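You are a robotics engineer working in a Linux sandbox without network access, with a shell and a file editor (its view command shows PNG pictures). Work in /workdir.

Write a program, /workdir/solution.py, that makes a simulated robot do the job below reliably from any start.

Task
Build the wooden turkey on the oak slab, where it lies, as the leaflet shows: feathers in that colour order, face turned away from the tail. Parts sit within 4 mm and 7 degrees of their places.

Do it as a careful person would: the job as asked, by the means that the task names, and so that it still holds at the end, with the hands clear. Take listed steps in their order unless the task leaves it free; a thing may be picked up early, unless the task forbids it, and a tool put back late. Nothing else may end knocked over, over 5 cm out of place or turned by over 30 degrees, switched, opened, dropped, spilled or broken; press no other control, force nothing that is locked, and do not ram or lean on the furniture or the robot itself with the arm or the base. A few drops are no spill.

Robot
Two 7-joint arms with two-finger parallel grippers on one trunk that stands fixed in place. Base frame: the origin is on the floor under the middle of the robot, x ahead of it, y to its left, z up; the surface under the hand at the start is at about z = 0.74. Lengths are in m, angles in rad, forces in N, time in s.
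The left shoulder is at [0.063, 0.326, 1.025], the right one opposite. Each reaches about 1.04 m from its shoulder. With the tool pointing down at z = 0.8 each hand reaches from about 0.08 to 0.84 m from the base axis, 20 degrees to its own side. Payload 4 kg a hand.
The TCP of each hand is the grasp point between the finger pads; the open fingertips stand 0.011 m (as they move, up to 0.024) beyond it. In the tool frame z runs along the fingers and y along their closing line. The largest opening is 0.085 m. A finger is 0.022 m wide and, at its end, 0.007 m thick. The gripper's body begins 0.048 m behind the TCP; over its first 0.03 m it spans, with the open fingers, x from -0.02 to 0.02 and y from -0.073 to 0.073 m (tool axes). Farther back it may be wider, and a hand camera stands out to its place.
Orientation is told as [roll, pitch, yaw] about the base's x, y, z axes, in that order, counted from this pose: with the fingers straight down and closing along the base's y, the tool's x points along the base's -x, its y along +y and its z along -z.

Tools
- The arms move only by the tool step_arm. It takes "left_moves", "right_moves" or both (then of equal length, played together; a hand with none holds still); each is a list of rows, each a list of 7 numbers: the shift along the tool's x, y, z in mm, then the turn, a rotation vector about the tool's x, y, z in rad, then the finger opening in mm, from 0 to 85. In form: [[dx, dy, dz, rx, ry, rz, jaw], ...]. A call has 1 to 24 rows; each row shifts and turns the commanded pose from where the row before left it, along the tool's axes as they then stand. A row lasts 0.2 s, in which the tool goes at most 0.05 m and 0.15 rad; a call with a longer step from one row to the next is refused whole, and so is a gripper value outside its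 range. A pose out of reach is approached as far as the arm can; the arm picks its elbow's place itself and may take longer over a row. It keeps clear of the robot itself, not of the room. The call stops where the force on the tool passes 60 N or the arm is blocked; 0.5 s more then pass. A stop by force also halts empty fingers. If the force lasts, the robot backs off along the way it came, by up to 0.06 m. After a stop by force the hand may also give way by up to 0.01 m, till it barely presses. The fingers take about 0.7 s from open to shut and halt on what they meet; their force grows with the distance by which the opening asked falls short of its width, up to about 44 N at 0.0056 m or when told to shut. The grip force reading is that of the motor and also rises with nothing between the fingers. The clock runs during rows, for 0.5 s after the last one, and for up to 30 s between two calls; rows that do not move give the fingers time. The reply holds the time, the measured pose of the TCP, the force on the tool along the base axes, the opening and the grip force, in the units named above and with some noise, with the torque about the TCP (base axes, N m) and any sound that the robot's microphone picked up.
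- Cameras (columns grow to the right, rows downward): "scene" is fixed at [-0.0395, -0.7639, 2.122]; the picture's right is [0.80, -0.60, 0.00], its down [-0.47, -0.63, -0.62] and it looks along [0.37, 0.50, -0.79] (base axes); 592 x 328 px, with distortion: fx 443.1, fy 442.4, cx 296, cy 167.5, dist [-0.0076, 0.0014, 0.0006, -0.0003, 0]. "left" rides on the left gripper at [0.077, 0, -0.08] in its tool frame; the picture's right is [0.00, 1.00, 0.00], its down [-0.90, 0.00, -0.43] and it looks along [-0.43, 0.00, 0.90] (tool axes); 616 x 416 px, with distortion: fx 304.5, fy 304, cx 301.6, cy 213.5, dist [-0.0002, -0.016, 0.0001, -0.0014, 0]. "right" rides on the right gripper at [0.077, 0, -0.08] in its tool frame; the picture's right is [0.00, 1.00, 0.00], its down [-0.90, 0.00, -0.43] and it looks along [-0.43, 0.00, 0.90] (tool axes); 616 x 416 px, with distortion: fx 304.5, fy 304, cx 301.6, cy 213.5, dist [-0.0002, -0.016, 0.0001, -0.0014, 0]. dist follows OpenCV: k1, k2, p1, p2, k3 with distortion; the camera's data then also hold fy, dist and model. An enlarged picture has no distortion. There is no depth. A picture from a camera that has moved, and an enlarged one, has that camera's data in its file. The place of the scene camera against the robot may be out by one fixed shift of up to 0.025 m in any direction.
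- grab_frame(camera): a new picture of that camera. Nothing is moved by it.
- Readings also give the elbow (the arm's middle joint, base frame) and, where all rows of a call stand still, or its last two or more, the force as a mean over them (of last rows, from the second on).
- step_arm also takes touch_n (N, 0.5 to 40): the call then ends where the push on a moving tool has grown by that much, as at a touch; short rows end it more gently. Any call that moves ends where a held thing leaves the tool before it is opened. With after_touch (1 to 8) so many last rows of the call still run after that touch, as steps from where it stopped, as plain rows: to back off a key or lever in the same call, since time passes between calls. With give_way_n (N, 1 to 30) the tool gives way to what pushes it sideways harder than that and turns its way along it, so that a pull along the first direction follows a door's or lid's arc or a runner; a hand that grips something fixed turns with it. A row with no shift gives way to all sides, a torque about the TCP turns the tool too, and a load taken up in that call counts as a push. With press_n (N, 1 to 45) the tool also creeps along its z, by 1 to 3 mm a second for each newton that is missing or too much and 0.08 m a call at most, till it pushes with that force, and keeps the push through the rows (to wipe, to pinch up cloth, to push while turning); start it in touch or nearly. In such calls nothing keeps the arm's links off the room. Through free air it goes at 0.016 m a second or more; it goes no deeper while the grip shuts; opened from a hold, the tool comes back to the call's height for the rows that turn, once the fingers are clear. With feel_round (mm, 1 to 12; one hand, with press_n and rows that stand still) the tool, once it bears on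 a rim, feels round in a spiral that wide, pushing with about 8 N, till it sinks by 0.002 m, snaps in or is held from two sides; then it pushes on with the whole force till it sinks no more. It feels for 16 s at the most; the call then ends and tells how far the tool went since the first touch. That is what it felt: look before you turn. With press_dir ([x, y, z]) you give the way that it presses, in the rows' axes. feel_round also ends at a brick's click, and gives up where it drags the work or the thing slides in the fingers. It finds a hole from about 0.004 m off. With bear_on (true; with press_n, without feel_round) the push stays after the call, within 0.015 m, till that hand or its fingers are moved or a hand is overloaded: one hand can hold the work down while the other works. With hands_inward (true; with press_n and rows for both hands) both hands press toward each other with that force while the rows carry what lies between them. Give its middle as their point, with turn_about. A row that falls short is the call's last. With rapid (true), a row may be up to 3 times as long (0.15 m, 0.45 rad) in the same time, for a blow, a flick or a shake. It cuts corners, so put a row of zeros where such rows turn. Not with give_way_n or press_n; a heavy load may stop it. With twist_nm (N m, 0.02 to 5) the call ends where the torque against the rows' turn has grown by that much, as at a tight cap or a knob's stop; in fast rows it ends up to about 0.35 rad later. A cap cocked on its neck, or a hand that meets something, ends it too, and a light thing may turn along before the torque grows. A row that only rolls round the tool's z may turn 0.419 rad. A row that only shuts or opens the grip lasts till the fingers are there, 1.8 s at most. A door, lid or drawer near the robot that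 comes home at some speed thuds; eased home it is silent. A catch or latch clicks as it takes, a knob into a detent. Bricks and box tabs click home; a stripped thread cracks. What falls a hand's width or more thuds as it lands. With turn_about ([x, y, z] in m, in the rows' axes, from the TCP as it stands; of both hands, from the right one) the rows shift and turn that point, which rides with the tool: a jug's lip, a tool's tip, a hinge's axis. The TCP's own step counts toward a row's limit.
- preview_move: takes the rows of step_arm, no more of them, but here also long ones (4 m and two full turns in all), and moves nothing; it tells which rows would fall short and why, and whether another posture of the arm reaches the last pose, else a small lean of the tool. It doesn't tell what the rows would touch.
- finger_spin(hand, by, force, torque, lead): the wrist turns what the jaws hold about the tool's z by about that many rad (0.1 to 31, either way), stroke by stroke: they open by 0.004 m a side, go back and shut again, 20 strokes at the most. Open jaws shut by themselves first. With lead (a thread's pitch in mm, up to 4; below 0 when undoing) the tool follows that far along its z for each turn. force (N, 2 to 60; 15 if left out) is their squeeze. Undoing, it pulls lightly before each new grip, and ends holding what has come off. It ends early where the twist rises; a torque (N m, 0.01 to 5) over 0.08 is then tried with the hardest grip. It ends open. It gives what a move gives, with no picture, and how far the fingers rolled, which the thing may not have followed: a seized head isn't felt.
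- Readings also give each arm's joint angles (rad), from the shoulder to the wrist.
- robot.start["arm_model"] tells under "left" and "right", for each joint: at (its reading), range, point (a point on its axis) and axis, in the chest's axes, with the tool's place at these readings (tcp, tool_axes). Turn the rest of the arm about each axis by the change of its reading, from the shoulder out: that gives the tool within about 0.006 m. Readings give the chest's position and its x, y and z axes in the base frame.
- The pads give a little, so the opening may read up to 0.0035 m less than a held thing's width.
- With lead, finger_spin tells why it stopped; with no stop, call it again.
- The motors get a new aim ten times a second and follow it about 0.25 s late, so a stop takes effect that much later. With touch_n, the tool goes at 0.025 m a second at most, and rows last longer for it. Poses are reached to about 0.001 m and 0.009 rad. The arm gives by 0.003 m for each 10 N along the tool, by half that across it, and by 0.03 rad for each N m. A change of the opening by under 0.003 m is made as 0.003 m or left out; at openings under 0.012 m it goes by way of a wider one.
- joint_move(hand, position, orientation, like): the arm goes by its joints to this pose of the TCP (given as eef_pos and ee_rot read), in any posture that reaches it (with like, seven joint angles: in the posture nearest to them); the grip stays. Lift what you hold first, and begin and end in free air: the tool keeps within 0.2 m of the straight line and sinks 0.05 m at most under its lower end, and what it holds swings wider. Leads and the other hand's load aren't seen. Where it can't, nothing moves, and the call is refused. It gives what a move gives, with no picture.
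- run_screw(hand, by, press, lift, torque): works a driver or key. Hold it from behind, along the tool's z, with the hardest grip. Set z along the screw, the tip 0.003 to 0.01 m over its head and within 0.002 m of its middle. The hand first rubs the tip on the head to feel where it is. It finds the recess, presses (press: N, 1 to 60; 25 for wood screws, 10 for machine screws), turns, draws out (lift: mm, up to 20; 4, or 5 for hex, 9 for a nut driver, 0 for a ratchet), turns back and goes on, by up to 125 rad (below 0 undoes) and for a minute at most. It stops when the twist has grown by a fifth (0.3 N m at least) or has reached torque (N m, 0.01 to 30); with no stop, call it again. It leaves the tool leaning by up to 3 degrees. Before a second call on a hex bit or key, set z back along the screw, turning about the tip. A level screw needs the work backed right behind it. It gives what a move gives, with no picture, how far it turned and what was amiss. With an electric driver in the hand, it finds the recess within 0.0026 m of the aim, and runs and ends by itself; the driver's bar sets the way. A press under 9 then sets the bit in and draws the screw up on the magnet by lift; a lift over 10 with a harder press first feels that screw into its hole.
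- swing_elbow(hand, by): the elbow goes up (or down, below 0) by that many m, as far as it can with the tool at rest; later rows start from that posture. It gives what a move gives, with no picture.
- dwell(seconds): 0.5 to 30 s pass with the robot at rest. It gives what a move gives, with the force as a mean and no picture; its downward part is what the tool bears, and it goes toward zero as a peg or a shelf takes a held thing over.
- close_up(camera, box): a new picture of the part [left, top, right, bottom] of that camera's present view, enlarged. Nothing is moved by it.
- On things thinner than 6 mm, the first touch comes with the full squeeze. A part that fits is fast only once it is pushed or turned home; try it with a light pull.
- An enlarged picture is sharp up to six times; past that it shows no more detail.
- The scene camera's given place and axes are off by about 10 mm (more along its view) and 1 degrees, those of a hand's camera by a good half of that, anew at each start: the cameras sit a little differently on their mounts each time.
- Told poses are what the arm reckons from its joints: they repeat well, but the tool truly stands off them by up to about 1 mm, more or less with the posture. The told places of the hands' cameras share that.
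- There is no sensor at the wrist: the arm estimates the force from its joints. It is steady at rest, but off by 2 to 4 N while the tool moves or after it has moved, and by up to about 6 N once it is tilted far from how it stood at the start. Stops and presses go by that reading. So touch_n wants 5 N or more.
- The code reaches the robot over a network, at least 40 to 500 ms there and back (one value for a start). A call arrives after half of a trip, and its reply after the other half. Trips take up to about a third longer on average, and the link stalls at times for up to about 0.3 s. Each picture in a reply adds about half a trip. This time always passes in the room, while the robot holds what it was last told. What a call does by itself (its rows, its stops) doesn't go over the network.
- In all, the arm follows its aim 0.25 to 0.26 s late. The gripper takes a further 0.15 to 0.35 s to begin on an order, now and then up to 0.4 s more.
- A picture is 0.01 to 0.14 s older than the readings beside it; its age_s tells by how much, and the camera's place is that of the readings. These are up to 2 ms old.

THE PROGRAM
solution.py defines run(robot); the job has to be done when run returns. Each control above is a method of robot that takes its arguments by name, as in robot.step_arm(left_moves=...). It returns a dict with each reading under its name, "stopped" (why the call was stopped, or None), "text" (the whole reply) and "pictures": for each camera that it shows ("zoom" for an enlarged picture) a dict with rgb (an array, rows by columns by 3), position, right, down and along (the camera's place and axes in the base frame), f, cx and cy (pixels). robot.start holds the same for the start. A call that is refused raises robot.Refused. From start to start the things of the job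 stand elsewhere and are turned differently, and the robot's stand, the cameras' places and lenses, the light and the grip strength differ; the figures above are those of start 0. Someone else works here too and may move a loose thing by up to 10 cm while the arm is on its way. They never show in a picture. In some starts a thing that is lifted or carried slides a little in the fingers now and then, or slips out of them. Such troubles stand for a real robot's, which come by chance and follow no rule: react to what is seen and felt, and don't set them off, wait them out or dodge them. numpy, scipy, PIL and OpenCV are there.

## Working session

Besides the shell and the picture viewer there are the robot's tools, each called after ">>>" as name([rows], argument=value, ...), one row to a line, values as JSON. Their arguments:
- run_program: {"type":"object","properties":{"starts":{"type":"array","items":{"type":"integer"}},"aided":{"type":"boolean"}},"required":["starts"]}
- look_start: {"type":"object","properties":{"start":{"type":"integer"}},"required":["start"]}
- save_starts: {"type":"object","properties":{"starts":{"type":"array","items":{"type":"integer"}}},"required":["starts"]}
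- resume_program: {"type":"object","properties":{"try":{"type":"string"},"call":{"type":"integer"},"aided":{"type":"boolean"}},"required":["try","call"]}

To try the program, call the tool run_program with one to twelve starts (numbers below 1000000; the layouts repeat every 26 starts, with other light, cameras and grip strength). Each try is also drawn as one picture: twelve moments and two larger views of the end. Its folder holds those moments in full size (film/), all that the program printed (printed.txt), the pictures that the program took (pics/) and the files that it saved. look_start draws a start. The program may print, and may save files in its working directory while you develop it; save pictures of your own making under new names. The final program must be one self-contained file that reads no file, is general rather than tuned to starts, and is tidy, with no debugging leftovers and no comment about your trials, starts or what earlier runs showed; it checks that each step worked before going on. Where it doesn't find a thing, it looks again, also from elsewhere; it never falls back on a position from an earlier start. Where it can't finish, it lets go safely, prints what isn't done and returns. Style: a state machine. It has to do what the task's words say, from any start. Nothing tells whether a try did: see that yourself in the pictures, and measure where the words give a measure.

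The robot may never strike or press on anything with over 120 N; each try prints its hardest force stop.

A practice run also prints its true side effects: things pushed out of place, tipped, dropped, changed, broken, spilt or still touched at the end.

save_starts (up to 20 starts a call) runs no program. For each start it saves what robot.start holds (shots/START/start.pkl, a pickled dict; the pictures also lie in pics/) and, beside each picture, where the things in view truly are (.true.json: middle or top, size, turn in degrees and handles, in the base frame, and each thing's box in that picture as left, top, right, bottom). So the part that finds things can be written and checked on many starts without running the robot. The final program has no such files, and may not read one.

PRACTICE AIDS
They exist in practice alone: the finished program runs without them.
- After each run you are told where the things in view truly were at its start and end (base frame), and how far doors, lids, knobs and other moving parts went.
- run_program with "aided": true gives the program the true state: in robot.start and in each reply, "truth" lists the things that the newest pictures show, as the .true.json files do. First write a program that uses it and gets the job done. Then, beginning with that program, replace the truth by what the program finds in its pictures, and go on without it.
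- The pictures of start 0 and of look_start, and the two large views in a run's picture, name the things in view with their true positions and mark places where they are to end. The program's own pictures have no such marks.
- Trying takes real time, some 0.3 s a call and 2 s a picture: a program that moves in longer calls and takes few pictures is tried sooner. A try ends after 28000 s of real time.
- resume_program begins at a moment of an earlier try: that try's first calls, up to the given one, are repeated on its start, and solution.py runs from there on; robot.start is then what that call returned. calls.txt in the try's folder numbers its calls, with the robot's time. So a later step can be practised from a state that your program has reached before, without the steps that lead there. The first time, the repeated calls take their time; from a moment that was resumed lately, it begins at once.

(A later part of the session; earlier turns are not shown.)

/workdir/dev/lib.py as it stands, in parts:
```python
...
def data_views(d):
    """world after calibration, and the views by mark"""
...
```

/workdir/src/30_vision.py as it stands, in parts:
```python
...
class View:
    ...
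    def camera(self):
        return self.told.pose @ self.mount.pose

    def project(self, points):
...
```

```bash
cd /workdir && cat src/50_world.py src/60_rig.py
```

```text
# ---------------------------------------------------------------- the world and the planner

FAR = 20 * MM
STANDOFF = 55
APPROACH = 22
HAND_OVER_COST = 25
MEETING_PLACES = [(0.41, 0.0, 0.92), (0.44, 0.0, 0.99)]
MEETING_TURNS = pose(Rotation.random(900, random_state=1).as_matrix())


class Trouble(Exception):
    """A step could not be done as planned."""


class Part(Thing):
    """A part of the turkey. Its seat is its finished pose in the axes of its host."""

    def __init__(self, name, kind, colour, host, entry):
        super().__init__(kind.shape, np.eye(4))
        self.name, self.kind, self.colour, self.host = name, kind, colour, host
        self.seat = entry @ shift(z=-kind.travel)
        self.known = self.seated = False

    @property
    def goal(self):
        return self.host.pose @ self.seat


@dataclass
class Way:
    """One use of a grasp: the tool's poses on a short straight path, and the postures there."""
    arm: Arm
    grasp: Grasp
    path: np.ndarray
    joints: np.ndarray
    opening: float
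    cost: float


@dataclass
class Meeting:
    """A hand-over: the giver's way in and out, and the taker's."""
    give: Way
    take: Way


def tightness(room):
    """The cost of having so little room."""
    return np.where(room < 1 * MM, np.inf, 12 * np.maximum(1 - room / (8 * MM), 0) ** 2)


def backed(tools, *distances):
    """For each tool pose, the poses at the given distances (mm) behind it."""
    return tools[..., None, :, :] @ np.array([shift(z=-d) for d in distances])


def hand_room(tools, opening, things, bulky=()):
    """How near a hand comes to the things; the bulky ones count only for its rear."""
    model = hand(opening)
    front = distance(apply(tools, model.front), things, FAR + 2 * MM) - model.margins
    rear = distance(apply(tools, model.rear), [*things, *bulky], FAR + 6 * MM) - 6 * MM
    return np.minimum(np.minimum(front.min(-1), rear.min(-1)), FAR)


def hands_fit(giver, taker, opening):
    """The least room between two hands while one takes a part over; the grasps are in its axes."""
    coming = hand_room(backed(taker.tool, 0, 20), opening, [Thing(hand(giver.width).shape, giver.tool)]).min()
    if coming < 4 * MM:
        return coming
    going = hand_room(backed(giver.tool, 0, 20), giver.width + 14, [Thing(hand(taker.width).shape, taker.tool)])
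    return min(coming, going.min())


def lift_of(part):
    """The shift that takes a part clear: along its length if it stands, else straight up."""
    axis = part.pose[:3, 2]
    return pose(at=(axis if axis[2] > 0.96 or part.seated else EZ) * (part.kind.travel + 25) * MM)


class World:
    """Where everything is thought to be, and how the arms can move among it."""

    def __init__(self, start):
        self.left, self.right = self.arms = Arm(start, "left"), Arm(start, "right")
        self.left.other, self.right.other = self.right, self.left
        self.board = self.slab = self.leaflet = None
        self.parts = []

    def things(self, *without):
        if self.board is None:
            return [Thing(TRUNK, np.eye(4)), Thing(ROOM, pose(at=(0.6, 0, TABLE_TOP + 0.2)))]
        fixed = [Thing(TRUNK, np.eye(4)), Thing(ROOM, self.board.pose), Thing(STOPPERS, self.board.pose),
                 Thing(LEAFLET_STAND, self.leaflet.pose), self.board, self.slab]
        return [t for t in fixed + [p for p in self.parts if p.known] if t not in without]

    def clutter(self):
        return [] if self.board is None else [Thing(CLUTTER, self.board.pose)]

    def room(self, arm, joints, things, tools=None, opening=None):
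        """How near an arm and its load come to the things at each of the postures."""
        reckoned, points, _ = arm.chain.forward(joints)
        tools = reckoned if tools is None else tools
        share = np.linspace(0, 1, 7)[:, None]
        links = np.hstack([points[:, [i]] * (1 - share) + points[:, [i + 2]] * share for i in (1, 3)])
        out = np.minimum(hand_room(tools, opening or arm.opening, things, self.clutter()),
                         distance(links, things, 0.1).min(1) - LINK_RADIUS - 15 * MM)
        if arm.load:
            out = np.minimum(out, distance(apply(tools @ arm.hold, arm.load.shape.skin), things, FAR).min(1))
        return out

    def obstacles(self, arm):
        return self.things(arm.load) + arm.other.things()

    def route(self, arm, goal, tool):
        """Postures that lead to the goal posture by straight joint moves, or None."""
        things, chain = self.obstacles(arm), arm.chain
        ends, end_tools = np.array([arm.joints, goal]), np.array([arm.pose, tool])
        reckoned = chain.forward(ends)[0]
        end_room = self.room(arm, ends, things)
        if end_room[1] < min(end_room[0], 0):
            return None
        vias = []
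        for end, where in zip(ends, end_tools):
            tools = np.array([shift(-pull, 0, rise) @ where @ shift(z=-back)
                              for pull, rise, back in product((0, 90), (0, 60, 140, 220), (0, 70))][1:])
            joints, cost = chain.follow(tools[:, None], end)
            vias.append([end, *joints[np.isfinite(cost), 0]])
        known = {}

        def free(a, b):
            key = a.tobytes() + b.tobytes()
            if key not in known:
                joints = np.linspace(a, b, int(np.abs(b - a).max() / 0.035) + 2)
                away = np.linalg.norm(chain.forward(joints)[0][:, None, :3, 3] - reckoned[:, :3, 3], axis=2)
                need = np.minimum((end_room + 0.25 * away).min(1), 18 * MM) - 1.5 * MM
                known[key] = all((self.room(arm, joints[i::4], things) >= need[i::4]).all()
                                 for i in range(min(4, len(joints))))
            return known[key]

        routes = [[ends[0], a, b, ends[1]] for a, b in product(*vias)]
        for stops in sorted(routes, key=lambda r: sum(travel_time(a, b) + 0.2 * (a != b).any()
                                                      for a, b in zip(r, r[1:]))):
            legs = [(a, b) for a, b in zip(stops, stops[1:]) if (a != b).any()]
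            if all(free(a, b) for a, b in legs[::2] + legs[1::2]):
                return [b for _, b in legs]
        return None

    def viewpoints(self, arm, groups, prefer, ranges=(0.25, 0.34), lowest=20, keep_clear=()):
        """Tool poses and postures, best first, from which an arm's camera sees each group of points.

        prefer gives a further cost from the tool poses, the lines of sight and the shares seen.
        """
        target = np.mean([points.mean(0) for points in groups], 0)
        sights = np.array([(spin(EZ, heading) @ spin(EY, dip))[:3, 0] for dip in range(lowest, 86, 13)
                           for heading in np.arange(0, 360, 18 / np.cos(dip * DEG))])
        eyes = np.vstack([target - reach * sights for reach in ranges])
        rolls = spin(EZ, np.arange(0, 360, 40)) @ spin(EX, -8) @ inv(arm.lens @ arm.mount.pose)
        tools = ((pose(at=eyes) @ facing(target - eyes))[:, None] @ rolls).reshape(-1, 4, 4)
        joints, cost = arm.chain.follow(tools[:, None], arm.joints)
        eye = np.repeat(np.arange(len(eyes)), len(rolls))
        seen = apply(inv(arm.camera), target)
        if abs(seen[0]) < 0.6 * seen[2] and -0.45 * seen[2] < seen[1] < 0.1 * seen[2] < 0.1 * (max(ranges) + 0.1):
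            eyes, eye = np.vstack([eyes, arm.camera[:3, 3]]), np.r_[eye, len(eyes)]
            tools, joints, cost = np.r_[tools, [arm.pose]], np.r_[joints, [[arm.joints]]], np.r_[cost, -2.5]
        keep = np.isfinite(cost)
        if not keep.any():
            return
        tools, joints, cost = tools[keep], joints[keep, 0], cost[keep]
        used, eye = np.unique(eye[keep], return_inverse=True)
        things = self.obstacles(arm)
        share = np.min([1 - hidden(eyes[used, None], thin_out(points, 40), things).mean(1) for points in groups], 0)
        share = (share / max(share.max(), 0.25))[eye]
        cost = cost + prefer(tools, unit(target - eyes[used])[eye], share)
        order = [i for i in np.argsort(cost) if share[i] > 0.2]
        for first in range(0, len(order), 12):
            batch = order[first:first + 12]
            for i, room in zip(batch, self.room(arm, joints[batch], [*things, *keep_clear], tools[batch])):
                if room >= 18 * MM:
                    yield tools[i], joints[i], cost[i]

    def ways(self, arm, part, where, grasps, outward, gaps, placing):
        """The ways, best first, in which an arm can take a part from a pose or put it there.

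        A path runs from the standoff behind the grasp, by the grasp, to where the part is clear.
        """
        things, ways = self.things(part), []
        options = [(grasp, where @ turn @ grasp.tool) for grasp in grasps for turn in part.kind.turns]
        options = [(grasp, tool) for grasp, tool in options if tool[2, 2] < 0.2]
        if not options:
            return ways
        paths = np.array([[tool @ shift(z=-STANDOFF), tool, outward @ tool] for _, tool in options])
        joints, cost = arm.chain.follow(paths[:, ::-1] if placing else paths, arm.joints)
        joints = joints[:, ::-1] if placing else joints
        widths = np.array([grasp.width for grasp, _ in options])
        for width in set(widths[np.isfinite(cost)]):
            rows = np.nonzero(np.isfinite(cost) & (widths == width))[0]
            shut = hand_room(paths[rows, 1], width, things, self.clutter())
            rows, shut = rows[shut > 1 * MM], shut[shut > 1 * MM]
            if not len(rows):
                continue
            carried = np.stack([between(np.eye(4), outward, share) @ paths[rows, 1] for share in (0.3, 0.6, 1)], 1)
            shut = np.minimum(shut, hand_room(carried, width, things, self.clutter()).min(1))
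            sweep = backed(paths[rows, 1], 0, 18, 36, STANDOFF)
            rooms = [np.minimum(shut, hand_room(sweep, width + extra, things, self.clutter()).min(1)) for extra in gaps]
            extra_cost = np.array([tightness(room) + 1.5 * i for i, room in enumerate(rooms)])
            ways += [Way(arm, options[row][0], paths[row], joints[row], width + gaps[best], cost[row] + added)
                     for row, best, added in zip(rows, extra_cost.argmin(0), extra_cost.min(0)) if np.isfinite(added)]
        return sorted(ways, key=lambda way: way.cost)

    def picks(self, arm, part):
        return self.ways(arm, part, part.pose, part.kind.grasps, lift_of(part), (24, 12), False)

    def placings(self, arm, part, grasps):
        outward = pose(at=part.goal[:3, 2] * (part.kind.travel + APPROACH) * MM)
        return self.ways(arm, part, part.goal, grasps, outward, (14,), True)

    def meeting(self, part, giver, grasp, start, taken, opening, then):
        """The best place for a hand-over, or None; then is the posture that the taker has to go on to."""
        taker, things = giver.other, self.things(part)
        middle = pose(at=-(grasp.tool[:3, 3] + taken.tool[:3, 3]) / 2)
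        places = np.concatenate([pose(at=at) @ MEETING_TURNS @ middle for at in MEETING_PLACES])
        gives, takes = backed(places @ grasp.tool, 0, STANDOFF), backed(places @ taken.tool, STANDOFF, 0)
        give_joints, give_cost = giver.chain.follow(gives, start)
        take_joints, take_cost = taker.chain.follow(takes, taker.joints)
        cost = give_cost + take_cost + (0 if then is None else travel_time(take_joints[:, 1], then))
        for i in np.argsort(cost)[:min(80, np.isfinite(cost).sum())]:
            links = giver.things(give_joints[i, 0], gives[i, 0], grasp.width)[1:]
            if min(hand_room(gives[i], grasp.width, things, self.clutter()).min(),
                   self.room(taker, take_joints[i], things + links, takes[i], opening).min()) > 15 * MM:
                return Meeting(Way(giver, grasp, gives[i], give_joints[i], grasp.width + 14, give_cost[i]),
                               Way(taker, taken, takes[i], take_joints[i], opening, take_cost[i]))
        return None

    def plan(self, part, holds):
        """The cheapest way on from one of the holds: (hold, placing) or (hold, meeting)."""
        kind, options, ends = part.kind, [], {}
        for arm in self.arms:
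            grasps = {id(g): g for g in [h.grasp for h in holds if h.arm is arm] + kind.grasps}
            for way in self.placings(arm, part, list(grasps.values())):
                way.cost += way.grasp.cost - travel_time(arm.joints, way.joints[2])
                ends.setdefault((arm, id(way.grasp)), []).append(way)
        for hold in holds:
            for way in ends.get((hold.arm, id(hold.grasp)), ()):
                options.append((hold.cost + way.cost + travel_time(hold.joints[-1], way.joints[2]), hold, way, None))
        direct = min(options, key=lambda option: option[0], default=None)
        for hold, grasp in product(holds[:14], kind.grasps):
            end = min(ends.get((hold.arm.other, id(grasp)), ()), key=lambda way: way.cost, default=None)
            for turn in kind.turns[::max(1, len(kind.turns) // 8)]:
                taken = Grasp(turn @ grasp.tool, grasp.width, grasp.cost)
                alike = hold.grasp.tool[:3, 2] @ taken.tool[:3, 2]
                if alike < 0.3:
                    cost = hold.cost + HAND_OVER_COST + 2 * alike + (end.cost if end else 60 + grasp.cost)
                    options.append((cost, hold, end, taken))
        best = None
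        for cost, hold, end, taken in sorted(options, key=lambda option: option[0])[:2500]:
            if best and cost >= best[0]:
                break
            if taken is None:
                return hold, end
            opening = taken.width + 20
            room = hands_fit(hold.grasp, taken, opening)
            cost += tightness(room - 3 * MM)
            if cost < (best[0] if best else np.inf):
                meeting = self.meeting(part, hold.arm, hold.grasp, hold.joints[-1], taken, opening,
                                       end and end.joints[2])
                best = (cost, hold, meeting) if meeting else best
        if not (best or direct):
            raise Trouble(f"no way to bring the {part.name} to its place")
        return (best or direct)[1:3]


# ---------------------------------------------------------------- driving the robot


def floats(values):
    return [float(v) for v in values]


class Rig:
    """Moves the arms and takes pictures, and keeps the world's record of the arms up to date."""

    def __init__(self, robot, world):
        self.robot, self.world = robot, world
        self.told = {}

    def note(self, reply, mover):
        self.told.pop(mover, None)
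        for arm in self.world.arms:
            arm.read(reply)
            if arm.load:
                arm.load.pose = arm.pose @ arm.hold

    def rows(self, arm, poses, **options):
        """Plays one row for each pose. Returns why the arm stopped short, or None."""
        for first in range(0, len(poses), 24):
            rows = []
            for target in poses[first:first + 24]:
                step = log6(inv(arm.aim) @ target)
                rows.append(floats([*step[:3] / MM, *step[3:], arm.jaw]))
                arm.aim = target
            reply = self.robot.step_arm(**{f"{arm.side}_moves": rows}, **options)
            self.note(reply, arm)
            stopped = reply["stopped"] or ("out of reach" if "short by" in reply["text"] else None)
            if stopped:
                arm.aim = arm.pose
                return stopped
        return None

    def glide(self, arm, poses, speed=1.0, **options):
        """Moves the tool through the poses, at a share of the greatest speed."""
        path = [arm.aim, *poses]
        marks = np.cumsum([0] + [max(np.divide(gap(a, b), (0.045, 0.135))) / speed + 1e-9
                                 for a, b in zip(path, path[1:])])
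        strides = np.ones(int(marks[-1]) + 2)
        strides[[0, -1]] = 0.5
        places = np.interp(np.cumsum(strides) / strides.sum() * marks[-1], marks, np.arange(len(path)))
        legs = np.minimum(places.astype(int), len(path) - 2)
        return self.rows(arm, [between(path[i], path[i + 1], place - i) for i, place in zip(legs, places)], **options)

    def move(self, arm, poses, speed=1.0):
        """A glide that has to go through."""
        stopped = self.glide(arm, poses, speed)
        if stopped:
            raise Trouble(f"the {arm.side} arm stopped: {stopped}")
        if gap(arm.aim, arm.pose)[0] > 2.2 * MM:
            arm.aim = arm.pose

    def grip(self, arm, opening):
        arm.jaw = float(np.clip(opening, 0, 85))
        self.rows(arm, [arm.aim])

    def swing(self, arm, joints, tool, splits=2):
        """Goes to a posture by the joints, in halves if the robot will not do it at once."""
        try:
            reply = self.robot.joint_move(hand=arm.side, position=floats(tool[:3, 3]), like=floats(joints),
                                          orientation=floats(Rotation.from_matrix(tool[:3, :3] @ TOOL_DOWN)
                                                             .as_euler("xyz")))
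        except self.robot.Refused as refusal:
            if not splits:
                raise Trouble(f"the {arm.side} arm refused a move: {refusal}") from refusal
            middle = (arm.joints + joints) / 2
            self.swing(arm, middle, arm.chain.forward(middle[None])[0][0], splits - 1)
            return self.swing(arm, joints, tool, splits - 1)
        self.note(reply, arm)
        arm.aim = arm.pose if reply["stopped"] else tool
        if reply["stopped"]:
            raise Trouble(f"the {arm.side} arm stopped: {reply['stopped']}")

    def go_along(self, arm, stops, tool):
        """Follows a route with rows where these keep the planned postures, else by the joints."""
        joints = np.vstack([np.linspace(a, b, int(np.abs(b - a).max() / 0.1) + 2)[1:]
                            for a, b in zip([arm.joints, *stops], stops)])
        bends = np.r_[arm.joints[5], joints[:, 5]]
        if abs(arm.joints[2]) < 0.7 and arm.joints[1] > -0.3 and (bends.min() > 0.3 or bends.max() < -0.3):
            tools = arm.chain.forward(np.vstack([arm.joints, joints]))[0]
            slips = [(true - reckoned)[:3, 3] for true, reckoned in ((arm.aim, tools[0]), (tool, tools[-1]))]
            tools[:, :3, 3] += np.linspace(*slips, len(tools))
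            stopped = self.glide(arm, [*tools[1:-1], tool])
            if stopped and stopped != "out of reach":
                raise Trouble(f"the {arm.side} arm stopped: {stopped}")
            return
        for stop in stops[:-1]:
            self.swing(arm, stop, arm.chain.forward(stop[None])[0][0])
        self.swing(arm, stops[-1], tool)

    def travel(self, arm, joints, tool):
        """Goes to a pose in the given posture, round whatever is in the way."""
        if gap(arm.pose, tool)[0] < 0.5 * MM and np.abs(arm.joints - joints).max() < 0.01:
            return
        stops = self.world.route(arm, joints, tool)
        if stops is None:
            self.park(arm.other)
            stops = self.world.route(arm, joints, tool)
        if stops is None:
            raise Trouble(f"no free way for the {arm.side} arm")
        self.go_along(arm, stops, tool)
        spare = np.minimum(arm.joints - arm.chain.limits[:, 0], arm.chain.limits[:, 1] - arm.joints)
        if gap(arm.pose, tool)[0] > 5 * MM or np.abs(arm.joints - joints).max() > 0.6 or spare.min() < 0.08:
            stops = self.world.route(arm, joints, tool) or [joints]
            for stop in stops[:-1]:
                self.swing(arm, stop, arm.chain.forward(stop[None])[0][0])
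            self.swing(arm, joints, tool)

    def park(self, arm):
        """Takes an arm out of the way, to its own side."""
        side = np.sign(arm.chain.shoulder[1])
        tools = np.array([pose(TOOL_DOWN, (0.4, side * y, 1.03)) @ spin(EZ, roll)
                          for y in (0.42, 0.55) for roll in range(0, 360, 30)])
        joints, cost = arm.chain.follow(tools[:, None], arm.joints)
        for i in np.argsort(cost)[:4]:
            stops = self.world.route(arm, joints[i, 0], tools[i])
            if stops is not None:
                return self.go_along(arm, stops, tools[i]) if stops else None
        raise Trouble(f"the {arm.side} arm cannot get out of the way")

    def make_room(self, way):
        """Parks the other arm if it stands in the way."""
        arm = way.arm
        if self.world.room(arm, way.joints, arm.other.things(), way.path, way.opening).min() < 15 * MM:
            self.park(arm.other)

    def view(self, arm, picture):
        told = self.told.setdefault(arm, Frame(camera_pose(picture), doubt(0.7, 0.08)))
        return View(picture, told, arm.mount, [Thing(hand(arm.opening).jaws, arm.pose), *arm.other.things()], arm.side)

    def snap(self, arm):
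        return self.view(arm, self.robot.grab_frame(camera=arm.side)["pictures"][arm.side])

    def zoom(self, arm, target, radius):
        """An enlarged picture of the ball round a point."""
        lens, size = arm.picture, np.array(arm.picture["rgb"].shape[1::-1])
        seen = apply(inv(arm.camera), target)
        half = size / size[1] * np.clip(radius * lens["f"] / np.linalg.norm(seen), size[1] / 12, size[1] / 2)
        middle = np.clip(seen[:2] / max(seen[2], 0.01) * lens["f"] + (lens["cx"], lens["cy"]), half, size - half)
        window = [int(v) for v in np.r_[middle - half, middle + half]]
        return self.view(arm, self.robot.close_up(camera=arm.side, box=window)["pictures"]["zoom"])

    def take_viewpoint(self, arm, groups, prefer, **options):
        """Brings an arm's camera to the best viewpoint that it can get to; False if there is none."""
        for _, (tool, joints, _) in zip(range(5), self.world.viewpoints(arm, groups, prefer, **options)):
            if self.world.route(arm, joints, tool) is not None:
                self.travel(arm, joints, tool)
                return True
        return False
```

```bash
cd /workdir && cat src/70_find.py src/80_machine.py dev/lib.py dev/log.py dev/data1.py dev/fake.py build.sh; ls runs | tail -20; ls shots/0 shots/0/pics; cat shots/0/pics/*scene*.true.json | head -80
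```

```text
# ---------------------------------------------------------------- finding things

BOARD_CELL = 8 * MM


def likeness(colours, wanted, spread=(0.13, 0.15, 0.55)):
    return np.exp(-0.5 * (((colours - wanted) / spread) ** 2).sum(-1))


def find_board(views):
    """The board's rough pose from where the table looks blue, or None."""
    level = TABLE_TOP + BOARD_THICKNESS
    xs, ys = np.arange(-0.3, 1.5, BOARD_CELL), np.arange(-0.9, 0.9, BOARD_CELL)
    cells = np.stack(np.meshgrid(xs, ys, [level]), -1).reshape(-1, 3)
    near = (np.abs(cells[:, :2] - (0.6, 0)) < (0.35, 0.8)).all(1)
    votes = np.zeros(len(cells))
    for view in views:
        seen = np.nonzero(near)[0]
        seen = seen[view.shows(cells[seen], ())]
        if len(seen) > 300:
            colours = view.colours_at(cells[seen])
            warmth = colours[:, :2].sum(1)
            table = np.median(colours[warmth > np.percentile(warmth, 55)], axis=0)
            votes[seen] += likeness(colours, table - TABLE_COLOUR) - likeness(colours, table)
    votes = np.clip(votes, -1, 1).reshape(len(ys), len(xs)).astype(np.float32)
    reach = np.arange(-56, 57) * BOARD_CELL
    grid = np.stack(np.meshgrid(reach, reach, [-1 * MM]), -1).reshape(-1, 3)
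    best = (0.0, None)
    for yaw in range(0, 360, 3):
        points = apply(spin(EZ, -yaw), grid)
        off = BOARD.solids[0].heights(points).max(1)
        wood = distance(points + 5 * MM * EZ, [Thing(BOARD, np.eye(4)), Thing(SLAB, np.eye(4))], 2 * MM) < 0
        pattern = np.where((off < 0) & ~wood, 1.0, -1.0 * (off < 40 * MM)).reshape(len(reach), -1)
        score = cv2.filter2D(votes, -1, (pattern / np.abs(pattern).sum()).astype(np.float32))
        row, column = np.unravel_index(score.argmax(), score.shape)
        if score[row, column] > best[0]:
            best = (score[row, column], pose(at=(xs[column], ys[row], level)) @ spin(EZ, yaw))
    return best[1] if best[0] > 0.25 else None


# ---------------------------------------------------------------- the job

SURVEY_CEILING = Shape([box(1200, 2000, (-8, 125))])


def unlike(turns):
    """A preference for tool turns that, with the given ones, best reveal where the camera is mounted."""
    def prefer(tools, sights, share):
        every = np.concatenate([np.broadcast_to(turns, (len(tools),) + turns.shape), tools[:, None, :3, :3]], 1)
        off = every - every.mean(1, keepdims=True)
        spread_of_turns = np.einsum("nkij,nkil->njl", off, off) + 0.05 * np.eye(3)
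        return 6 * np.trace(np.linalg.inv(spread_of_turns), axis1=1, axis2=2) + 6 * (1 - share)
    return prefer


def across(views, target):
    """A preference for lines of sight that cross those of the earlier views."""
    earlier = [unit(target - view.camera[:3, 3]) for view in views]
    known = sum((np.eye(3) - np.outer(way, way) for way in earlier), 0.02 * np.eye(3))

    def prefer(tools, sights, share):
        total = known + share[:, None, None] * (np.eye(3) - sights[:, :, None] * sights[:, None, :])
        blur = np.sqrt(np.trace(np.linalg.inv(total), axis1=1, axis2=2))
        return (7 * blur if earlier else 0) + 12 * (1 - share)
    return prefer


class Builder:
    def __init__(self, robot):
        self.robot, self.world = robot, World(robot.start)
        self.rig = Rig(robot, self.world)
        self.blue = {}

    def survey(self):
        world, rig = self.world, self.rig
        views = [rig.view(arm, arm.picture) for arm in world.arms]
        scene = self.robot.start["pictures"]["scene"]
        robot_itself = world.left.things() + world.right.things()
        where = find_board([*views, View(scene, Frame(camera_pose(scene)), Frame(np.eye(4)), robot_itself)])
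        world.board, world.slab = Thing(BOARD, where), Thing(SLAB, where)
        world.leaflet = Thing(LEAFLET, where @ LEAFLET_PLACE)
        ceiling = [Thing(SURVEY_CEILING, where)]
        top = [apply(where, np.c_[ring(80, 110), np.full(25, 33)] * MM)]
        for arm in world.arms:
            turns = [arm.pose[:3, :3]]
            for _ in range(3):
                rig.take_viewpoint(arm, top, unlike(np.array(turns)), lowest=40, keep_clear=ceiling)
                turns.append(arm.pose[:3, :3])
                views.append(rig.snap(arm))
            if arm is world.left:
                rig.park(arm)
        both = Thing(Shape(BOARD.solids + SLAB.solids, BOARD.marks + SLAB.marks, 4), where,
                     doubt((15, 15, 2), (0.05, 0.05, 2)))
        refine(views, [both], blurs=(14, 10, 7, 5, 3.5, 2.5, 1.7, 1.2, 0.8, 0.5))
        world.board.put(both.pose)
        world.slab.put(both.pose)
        return views


def run(robot):
    Builder(robot).survey()
import os,pickle,glob,json,time,sys
for _f in sorted(glob.glob('/workdir/src/*.py')): exec(compile(open(_f).read(),_f,'exec'))
np.set_printoptions(precision=2,suppress=True,linewidth=170)
sys.path.insert(0,'/workdir/dev')
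from rect import tile
def load(f): return pickle.load(open(f,'rb'))
def tw(T): d=log6(T); return np.r_[d[:3]/MM,d[3:]/DEG]
def draw(view,things,others=(),scale=1.0,col=(0,255,0)):
    im=cv2.resize(view.rgb[:,:,::-1],None,fx=scale,fy=scale,interpolation=cv2.INTER_CUBIC)
    for t in things:
        p,w=view.outline(t,[*things,*others])
        for u in (view.project(p)+0.5)*scale-0.5: cv2.circle(im,(int(u[0]*16),int(u[1]*16)),9,col,-1,cv2.LINE_AA,4)
    return im
def start_of(s): return load(f'/workdir/shots/{s}/start.pkl')
def truth_of(s):
    T={}
    for c in ['scene','left','right']:
        for t in json.load(open(f'/workdir/shots/{s}/pics/000_{c}.true.json'))['things']: T[(t['name'],tuple(t['centre']))]=t
    return list(T.values())
def read_log(d):
    out=[]; f=open(f'/workdir/runs/{d}/log.pkl','rb')
    while True:
        try: n,kw,r=pickle.load(f)
        except EOFError: break
        for p in (r.get('pictures') or {}).values(): p['rgb']=cv2.imdecode(p['rgb'],1)
        out.append((n,kw,r))
    return out
def data_views(d):
    """world after calibration, and the views by mark"""
    L=read_log(d); w=World(L[0][2]); rig=Rig(None,w); V={'calib':[rig.view(a,a.picture) for a in w.arms]}; key='calib'; truth={}
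    for n,kw,r in L:
        for t in r.get('truth') or []: truth[t['name']]=t
        if n=='mark':
            if kw[0]=='calib':
                w.board,w.slab,w.leaflet=Thing(BOARD,kw[1]),Thing(SLAB,kw[1]),Thing(LEAFLET,kw[1]@LEAFLET_PLACE)
                for a,m in zip(w.arms,kw[2]): a.mount.put(m)
            key=kw[0]
        elif n in('step_arm','joint_move') and 'refused' not in r:
            rig.note(r,w.left if 'left_moves' in kw or kw.get('hand')=='left' else w.right)
        elif n in('grab_frame','close_up'):
            a=w.left if kw['camera']=='left' else w.right; V.setdefault(key,[]).append(rig.view(a,list(r['pictures'].values())[0]))
    return w,V,truth


# ---- dev only
import pickle as _pk, time as _time
np.set_printoptions(precision=2,suppress=True,linewidth=170)
def tw(T): d=log6(T); return np.r_[d[:3]/MM,d[3:]/DEG]
def _pack(r):
    r=dict(r)
    if r.get('pictures'): r['pictures']={k:dict(p,rgb=cv2.imencode('.jpg',np.asarray(p['rgb']),[1,97,cv2.IMWRITE_JPEG_SAMPLING_FACTOR,cv2.IMWRITE_JPEG_SAMPLING_FACTOR_444])[1]) for k,p in r['pictures'].items()}
    return r
class Logged:
    def __init__(s,robot):
        s._r=robot; s.start=robot.start; s.Refused=robot.Refused; s.f=open('log.pkl','wb'); s.n=0; s.t=robot.start.get('time_s',0); s.truth={}; s.put(('start',{},_pack(robot.start))); s.see(robot.start)
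    def put(s,x): _pk.dump(x,s.f); s.f.flush()
    def see(s,r):
        for t in r.get('truth') or []: s.truth[t['name']]=t
    def __getattr__(s,name):
        def call(**kw):
            s.n+=1
            try: r=getattr(s._r,name)(**kw)
            except s.Refused as e:
                s.put((name,kw,{'refused':str(e)})); print('  refused',name,str(e)[:150]); raise
            s.t=r.get('time_s',s.t); s.see(r); s.put((name,kw,_pack(r))); return r
        return call
def run(robot):
    R=Logged(robot); b=Builder(R); w=b.world; rig=b.rig; t0=_time.time()
    mark=lambda *a:R.put(('mark',a,{}))
    try:
        b.survey()
        c=R.truth['oak slab']['centre']; print('t',R.t,'board',tw(inv(pose(at=(c[0],c[1],0.748)))@w.board.pose),[tw(a.mount.pose) for a in w.arms])
        mark('calib',w.board.pose,[a.mount.pose for a in w.arms])
        ceil=[Thing(SURVEY_CEILING,w.board.pose)]
        for y in (-330,):
            pts=apply(w.board.pose,np.array([(x,y+dy,10) for x in(-120,0,120) for dy in(-100,0,100)])*MM)
            rig.take_viewpoint(w.right,[pts],lambda T,s,sh:15*(1+s[:,2])+10*(1-sh),ranges=(0.42,0.5),lowest=59,keep_clear=ceil); mark('over'); rig.snap(w.right)
        for n,arm in (('turkey head',w.right),('turkey body',w.right)):
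            c=np.array(R.truth[n]['centre']); V=[]
            for k in range(2):
                ok=rig.take_viewpoint(arm,[c+np.random.default_rng(0).normal(size=(20,3))*0.01+0.012*EZ],across(V,c),lowest=33,keep_clear=ceil); mark(n,k,c); V.append(rig.zoom(arm,c,0.085))
        rig.park(w.right)
        c=(np.array(R.truth['turkey hat']['centre'])+R.truth['wooden pumpkin']['centre'])/2; V=[]
        for k in range(2):
            rig.take_viewpoint(w.left,[c+np.random.default_rng(0).normal(size=(20,3))*0.01+0.012*EZ],across(V,c),lowest=33,keep_clear=ceil); mark('round',k,c); V.append(rig.zoom(w.left,c,0.12))
        pts=apply(w.leaflet.pose,np.array([(-15,y,z) for y in(-150,0,150) for z in(-100,0,100)])*MM)
        rig.take_viewpoint(w.left,[pts],lambda T,s,sh:15*(1-s@w.leaflet.pose[:3,0])+10*(1-sh),ranges=(0.4,0.48),keep_clear=ceil); mark('leaf'); rig.zoom(w.left,w.leaflet.pose[:3,3],0.19)
    except Trouble as e: print('TROUBLE',e)
    print('sim',R.t,'calls',R.n,'wall',round(_time.time()-t0),'cpu',round(_time.process_time()))
"""kinematic stand-in for the robot (no pictures), for checking plans offline"""
from lib import *
class Fake:
    class Refused(Exception): pass
    def __init__(s,start):
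        s.start=start; s.arms={h:Arm(start,h) for h in('left','right')}; s.t=0; s.n=0; s.jm=0; s.verbose=False
        for a in s.arms.values(): a.off=inv(a.chain.forward(a.joints[None])[0][0])@a.pose
    def reply(s,text=''):
        r={'stopped':None,'text':text,'time_s':s.t}; s.n+=1
        for h,a in s.arms.items():
            r[h+'_ee_rot']=Rotation.from_matrix(a.pose[:3,:3]@TOOL_DOWN).as_euler('xyz'); r[h+'_eef_pos']=a.pose[:3,3]; r[h+'_joint angles']=a.joints; r[h+'_opening']=a.opening*MM; r[h+'_force']=[0,0,0]
        return r
    def track(s,a,T):
        q=a.joints.copy()
        for k in range(12):
            X,P,A=(x[0] for x in a.chain.forward(q[None])); e=np.r_[T[:3,3]-X[:3,3],0.3*Rotation.from_matrix(T[:3,:3]@X[:3,:3].T).as_rotvec()]
            if np.linalg.norm(e)<2e-5: break
            J=np.vstack([np.cross(A,X[:3,3]-P).T,0.3*A.T]); d=J.T@np.linalg.solve(J@J.T+1e-5*np.eye(6),e); d*=min(1,0.2/np.abs(d).max()); q=np.clip(q+d,*a.chain.limits.T)
        a.joints=q; a.pose=a.chain.forward(q[None])[0][0]; return np.linalg.norm(e)<2e-3
    def step_arm(s,left_moves=None,right_moves=None,**k):
        ok=True
        for h,rows in(('left',left_moves),('right',right_moves)):
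            a=s.arms[h]
            for r in rows or ():
                assert np.linalg.norm(r[:3])<=50 and np.linalg.norm(r[3:6])<=0.15,r
                a.aim=a.aim@exp6(np.r_[np.array(r[:3])*MM,r[3:6]]); ok&=s.track(a,a.aim); a.opening=max(r[6],getattr(a,'width',0)); s.t+=0.2
            if rows and not ok: a.aim=a.pose
        s.t+=0.65; return s.reply('' if ok else 'short by')
    def joint_move(s,hand,position,orientation,like):
        a=s.arms[hand]; s.t+=1.3+np.abs(a.joints-like).max()/0.33; s.jm+=1; a.joints=np.array(like); a.aim=pose(Rotation.from_euler('xyz',orientation).as_matrix()@TOOL_DOWN,position); s.track(a,a.aim); return s.reply()
    def pic(s,h):
        a=s.arms[h]; C=a.pose@a.lens; s.n+=1
        return dict(a.picture,position=C[:3,3],right=C[:3,0],down=C[:3,1],along=C[:3,2])
    def grab_frame(s,camera): return {'pictures':{camera:s.pic(camera)}}
    def close_up(s,camera,box): return {'pictures':{'zoom':s.pic(camera)}}
#!/bin/bash
# build.sh [dev files...]
cd /workdir; cat src/*.py > solution.py
for f in "$@"; do cat dev/$f.py >> solution.py; done
python3 -m py_compile solution.py && wc -l solution.py
002_start1
004_start2
005_start8
006_start8
007_start8
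008_start0
008_start14
008_start8
shots/0:
pics
start.pkl

shots/0/pics:
000_left.json
000_left.png
000_left.true.json
000_right.json
000_right.png
000_right.true.json
000_scene.json
000_scene.png
000_scene.true.json
{"time_s": 0.0, "things": [{"name": "tail holder", "centre": [0.75, -0.235, 0.807], "size": [0.12, 0.02, 0.117], "yaw": -90.0, "tilt": 0, "foot_top_z": [0.749, 0.866], "box": [367, 183, 395, 215]}, {"name": "red feather", "centre": [0.533, 0.315, 0.804], "size": [0.036, 0.006, 0.112], "yaw": -90.0, "tilt": 2, "foot_top_z": [0.748, 0.86], "box": [240, 124, 247, 143]}, {"name": "orange feather", "centre": [0.653, 0.195, 0.804], "size": [0.036, 0.006, 0.112], "yaw": -90.0, "tilt": 2, "foot_top_z": [0.748, 0.86], "box": [283, 129, 289, 147]}, {"name": "yellow feather", "centre": [0.533, 0.255, 0.804], "size": [0.036, 0.006, 0.112], "yaw": -90.0, "tilt": 2, "foot_top_z": [0.748, 0.86], "box": [249, 134, 255, 152]}, {"name": "green feather", "centre": [0.653, 0.315, 0.804], "size": [0.036, 0.006, 0.112], "yaw": -90.0, "tilt": 2, "foot_top_z": [0.748, 0.86], "box": [265, 112, 272, 129]}, {"name": "yellow feather", "centre": [0.653, 0.375, 0.804], "size": [0.036, 0.006, 0.112], "yaw": -90.0, "tilt": 2, "foot_top_z": [0.748, 0.86], "box": [257, 103, 264, 121]}, {"name": "orange feather", "centre": [0.533, 0.195, 0.804], "size": [0.036, 0.006, 0.112], "yaw": -90.0, "tilt": 2, "foot_top_z": [0.748, 0.86], "box": [258, 143, 264, 161]}, {"name": "red feather", "centre": [0.653, 0.255, 0.804], "size": [0.036, 0.006, 0.112], "yaw": -90.0, "tilt": 2, "foot_top_z": [0.748, 0.86], "box": [274, 120, 280, 138]}, {"name": "turkey body", "centre": [0.576, -0.275, 0.777], "size": [0.086, 0.036, 0.096], "yaw": -173.0, "tilt": 92, "foot_top_z": [0.747, 0.807], "box": [337, 225, 365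, 251]}, {"name": "turkey wing", "centre": [0.645, -0.21, 0.789], "size": [0.036, 0.006, 0.082], "yaw": -90.0, "tilt": 0, "foot_top_z": [0.748, 0.83], "box": [349, 205, 357, 217]}, {"name": "turkey wing", "centre": [0.645, -0.275, 0.789], "size": [0.036, 0.006, 0.082], "yaw": -90.0, "tilt": 0, "foot_top_z": [0.748, 0.83], "box": [362, 217, 370, 230]}, {"name": "turkey head", "centre": [0.653, -0.142, 0.758], "size": [0.041, 0.029, 0.086], "yaw": 87.0, "tilt": 79, "foot_top_z": [0.727, 0.79], "box": [342, 196, 352, 206]}, {"name": "turkey hat", "centre": [0.766, 0.073, 0.762], "size": [0.042, 0.04, 0.028], "yaw": 152.0, "tilt": 0, "foot_top_z": [0.748, 0.776]}, {"name": "wooden pumpkin", "centre": [0.73, -0.085, 0.768], "size": [0.04, 0.04, 0.04], "yaw": 104.0, "tilt": 0, "foot_top_z": [0.748, 0.788], "box": [342, 177, 352, 187]}, {"name": "oak slab", "centre": [0.59, 0.025, 0.771], "size": [0.229, 0.169, 0.046], "yaw": -90.0, "tilt": 0, "foot_top_z": [0.748, 0.794], "box": [274, 157, 326, 197]}, {"name": "turkey board", "centre": [0.635, 0.025, 0.753], "size": [0.76, 0.3, 0.026], "yaw": -90.0, "tilt": 0, "foot_top_z": [0.74, 0.766], "box": [224, 106, 408, 274]}]}
```

View /workdir/start0/pics/000_scene.png

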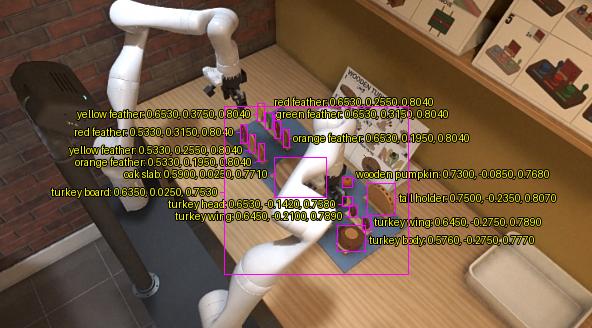

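```bash
cd /workdir && cat dev/rect.py && cat > /tmp/h1.py <<'E'
import sys; sys.path.insert(0,'/workdir/dev')
from lib import *
ims=[]
for d in ('008_start14','008_start0','008_start8'):
    w,V,T=data_views(d)
    print(d,T['turkey head'])
    for v in V['turkey head']:
        c=np.array(T['turkey head']['centre']); u=v.project(c[None])[0]; s=v.focal[0]/np.linalg.norm(v.camera[:3,3]-c); r=int(0.058*s)
        im=cv2.getRectSubPix(v.rgb,(2*r,2*r),tuple(map(float,u))); ims.append(cv2.resize(im[:,:,::-1],(520,520),interpolation=cv2.INTER_CUBIC)); print(s/1000, v.rgb.shape)
im=np.vstack([np.hstack(ims[0::2]),np.hstack(ims[1::2])]); cv2.imwrite('/workdir/v/a.png',im)
E
python3 /tmp/h1.py
```

```text
import pickle,cv2,numpy as np
def load(f): return pickle.load(open(f,'rb'))
def proj(p,X):
    d=X-p['position']; z=d@p['along']; x=(d@p['right'])/z; y=(d@p['down'])/z
    if 'dist' in p:
        k1,k2,p1,p2,k3=p['dist']; r=x*x+y*y; g=1+k1*r+k2*r*r
        x,y=x*g+2*p1*x*y+p2*(r+2*x*x),y*g+p1*(r+2*y*y)+2*p2*x*y
    return p['cx']+p['f']*x,p['cy']+p.get('fy',p['f'])*y
def rect(p,o,eu,ev,ur,vr,ppm=5,grid=10):
    u=np.arange(ur[0]*ppm,ur[1]*ppm)/ppm; v=np.arange(vr[1]*ppm,vr[0]*ppm,-1)/ppm
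    U,V=np.meshgrid(u,v); X=np.array(o)+(U[...,None]*np.array(eu)+V[...,None]*np.array(ev))/1000
    a,b=proj(p,X); im=cv2.remap(p['rgb'][:,:,::-1],a.astype('f4'),b.astype('f4'),cv2.INTER_CUBIC)
    im=np.ascontiguousarray(im); ov=im.copy()
    for g in range(-(-ur[0]//grid)*grid,ur[1],grid):
        x=int((g-ur[0])*ppm); cv2.line(ov,(x,0),(x,im.shape[0]),(0,255,0),1)
    for g in range(-(-vr[0]//grid)*grid,vr[1],grid):
        y=int((vr[1]-g)*ppm); cv2.line(ov,(0,y),(im.shape[1],y),(0,255,0),1)
    im=cv2.addWeighted(im,0.75,ov,0.25,0)
    for g in range(-(-ur[0]//grid)*grid,ur[1],grid): cv2.putText(im,str(g),(int((g-ur[0])*ppm)+1,10),0,0.33,(255,255,255),1)
    for g in range(-(-vr[0]//grid)*grid,vr[1],grid): cv2.putText(im,str(g),(1,int((vr[1]-g)*ppm)-1),0,0.33,(255,255,255),1)
    return im
def tile(rows):
    rs=[]
    for r in rows:
        h=max(i.shape[0] for i in r); rs.append(np.hstack([np.pad(i,((0,h-i.shape[0]),(0,4),(0,0))) for i in r]))
    w=max(i.shape[1] for i in rs)
    cv2.imwrite('/workdir/v/a.png',np.vstack([np.pad(i,((0,4),(0,w-i.shape[1]),(0,0))) for i in rs]))
008_start14 {'name': 'turkey head', 'centre': [0.55, -0.444, 0.754], 'size': [0.041, 0.029, 0.086], 'yaw': -109.0, 'tilt': 90, 'foot_top_z': [0.74, 0.769]}
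2.4395881751226876 (417, 616, 3)
2.4304206380418174 (417, 616, 3)
008_start0 {'name': 'turkey head', 'centre': [0.653, -0.142, 0.758], 'size': [0.041, 0.029, 0.086], 'yaw': 87.0, 'tilt': 79, 'foot_top_z': [0.727, 0.79]}
2.440649715917138 (417, 616, 3)
2.4567719547000317 (417, 616, 3)
008_start8 {'name': 'turkey head', 'centre': [0.635, -0.199, 0.758], 'size': [0.041, 0.029, 0.086], 'yaw': 25.0, 'tilt': 79, 'foot_top_z': [0.727, 0.79]}
2.440896458924263 (417, 616, 3)
2.436072024373196 (417, 616, 3)
```

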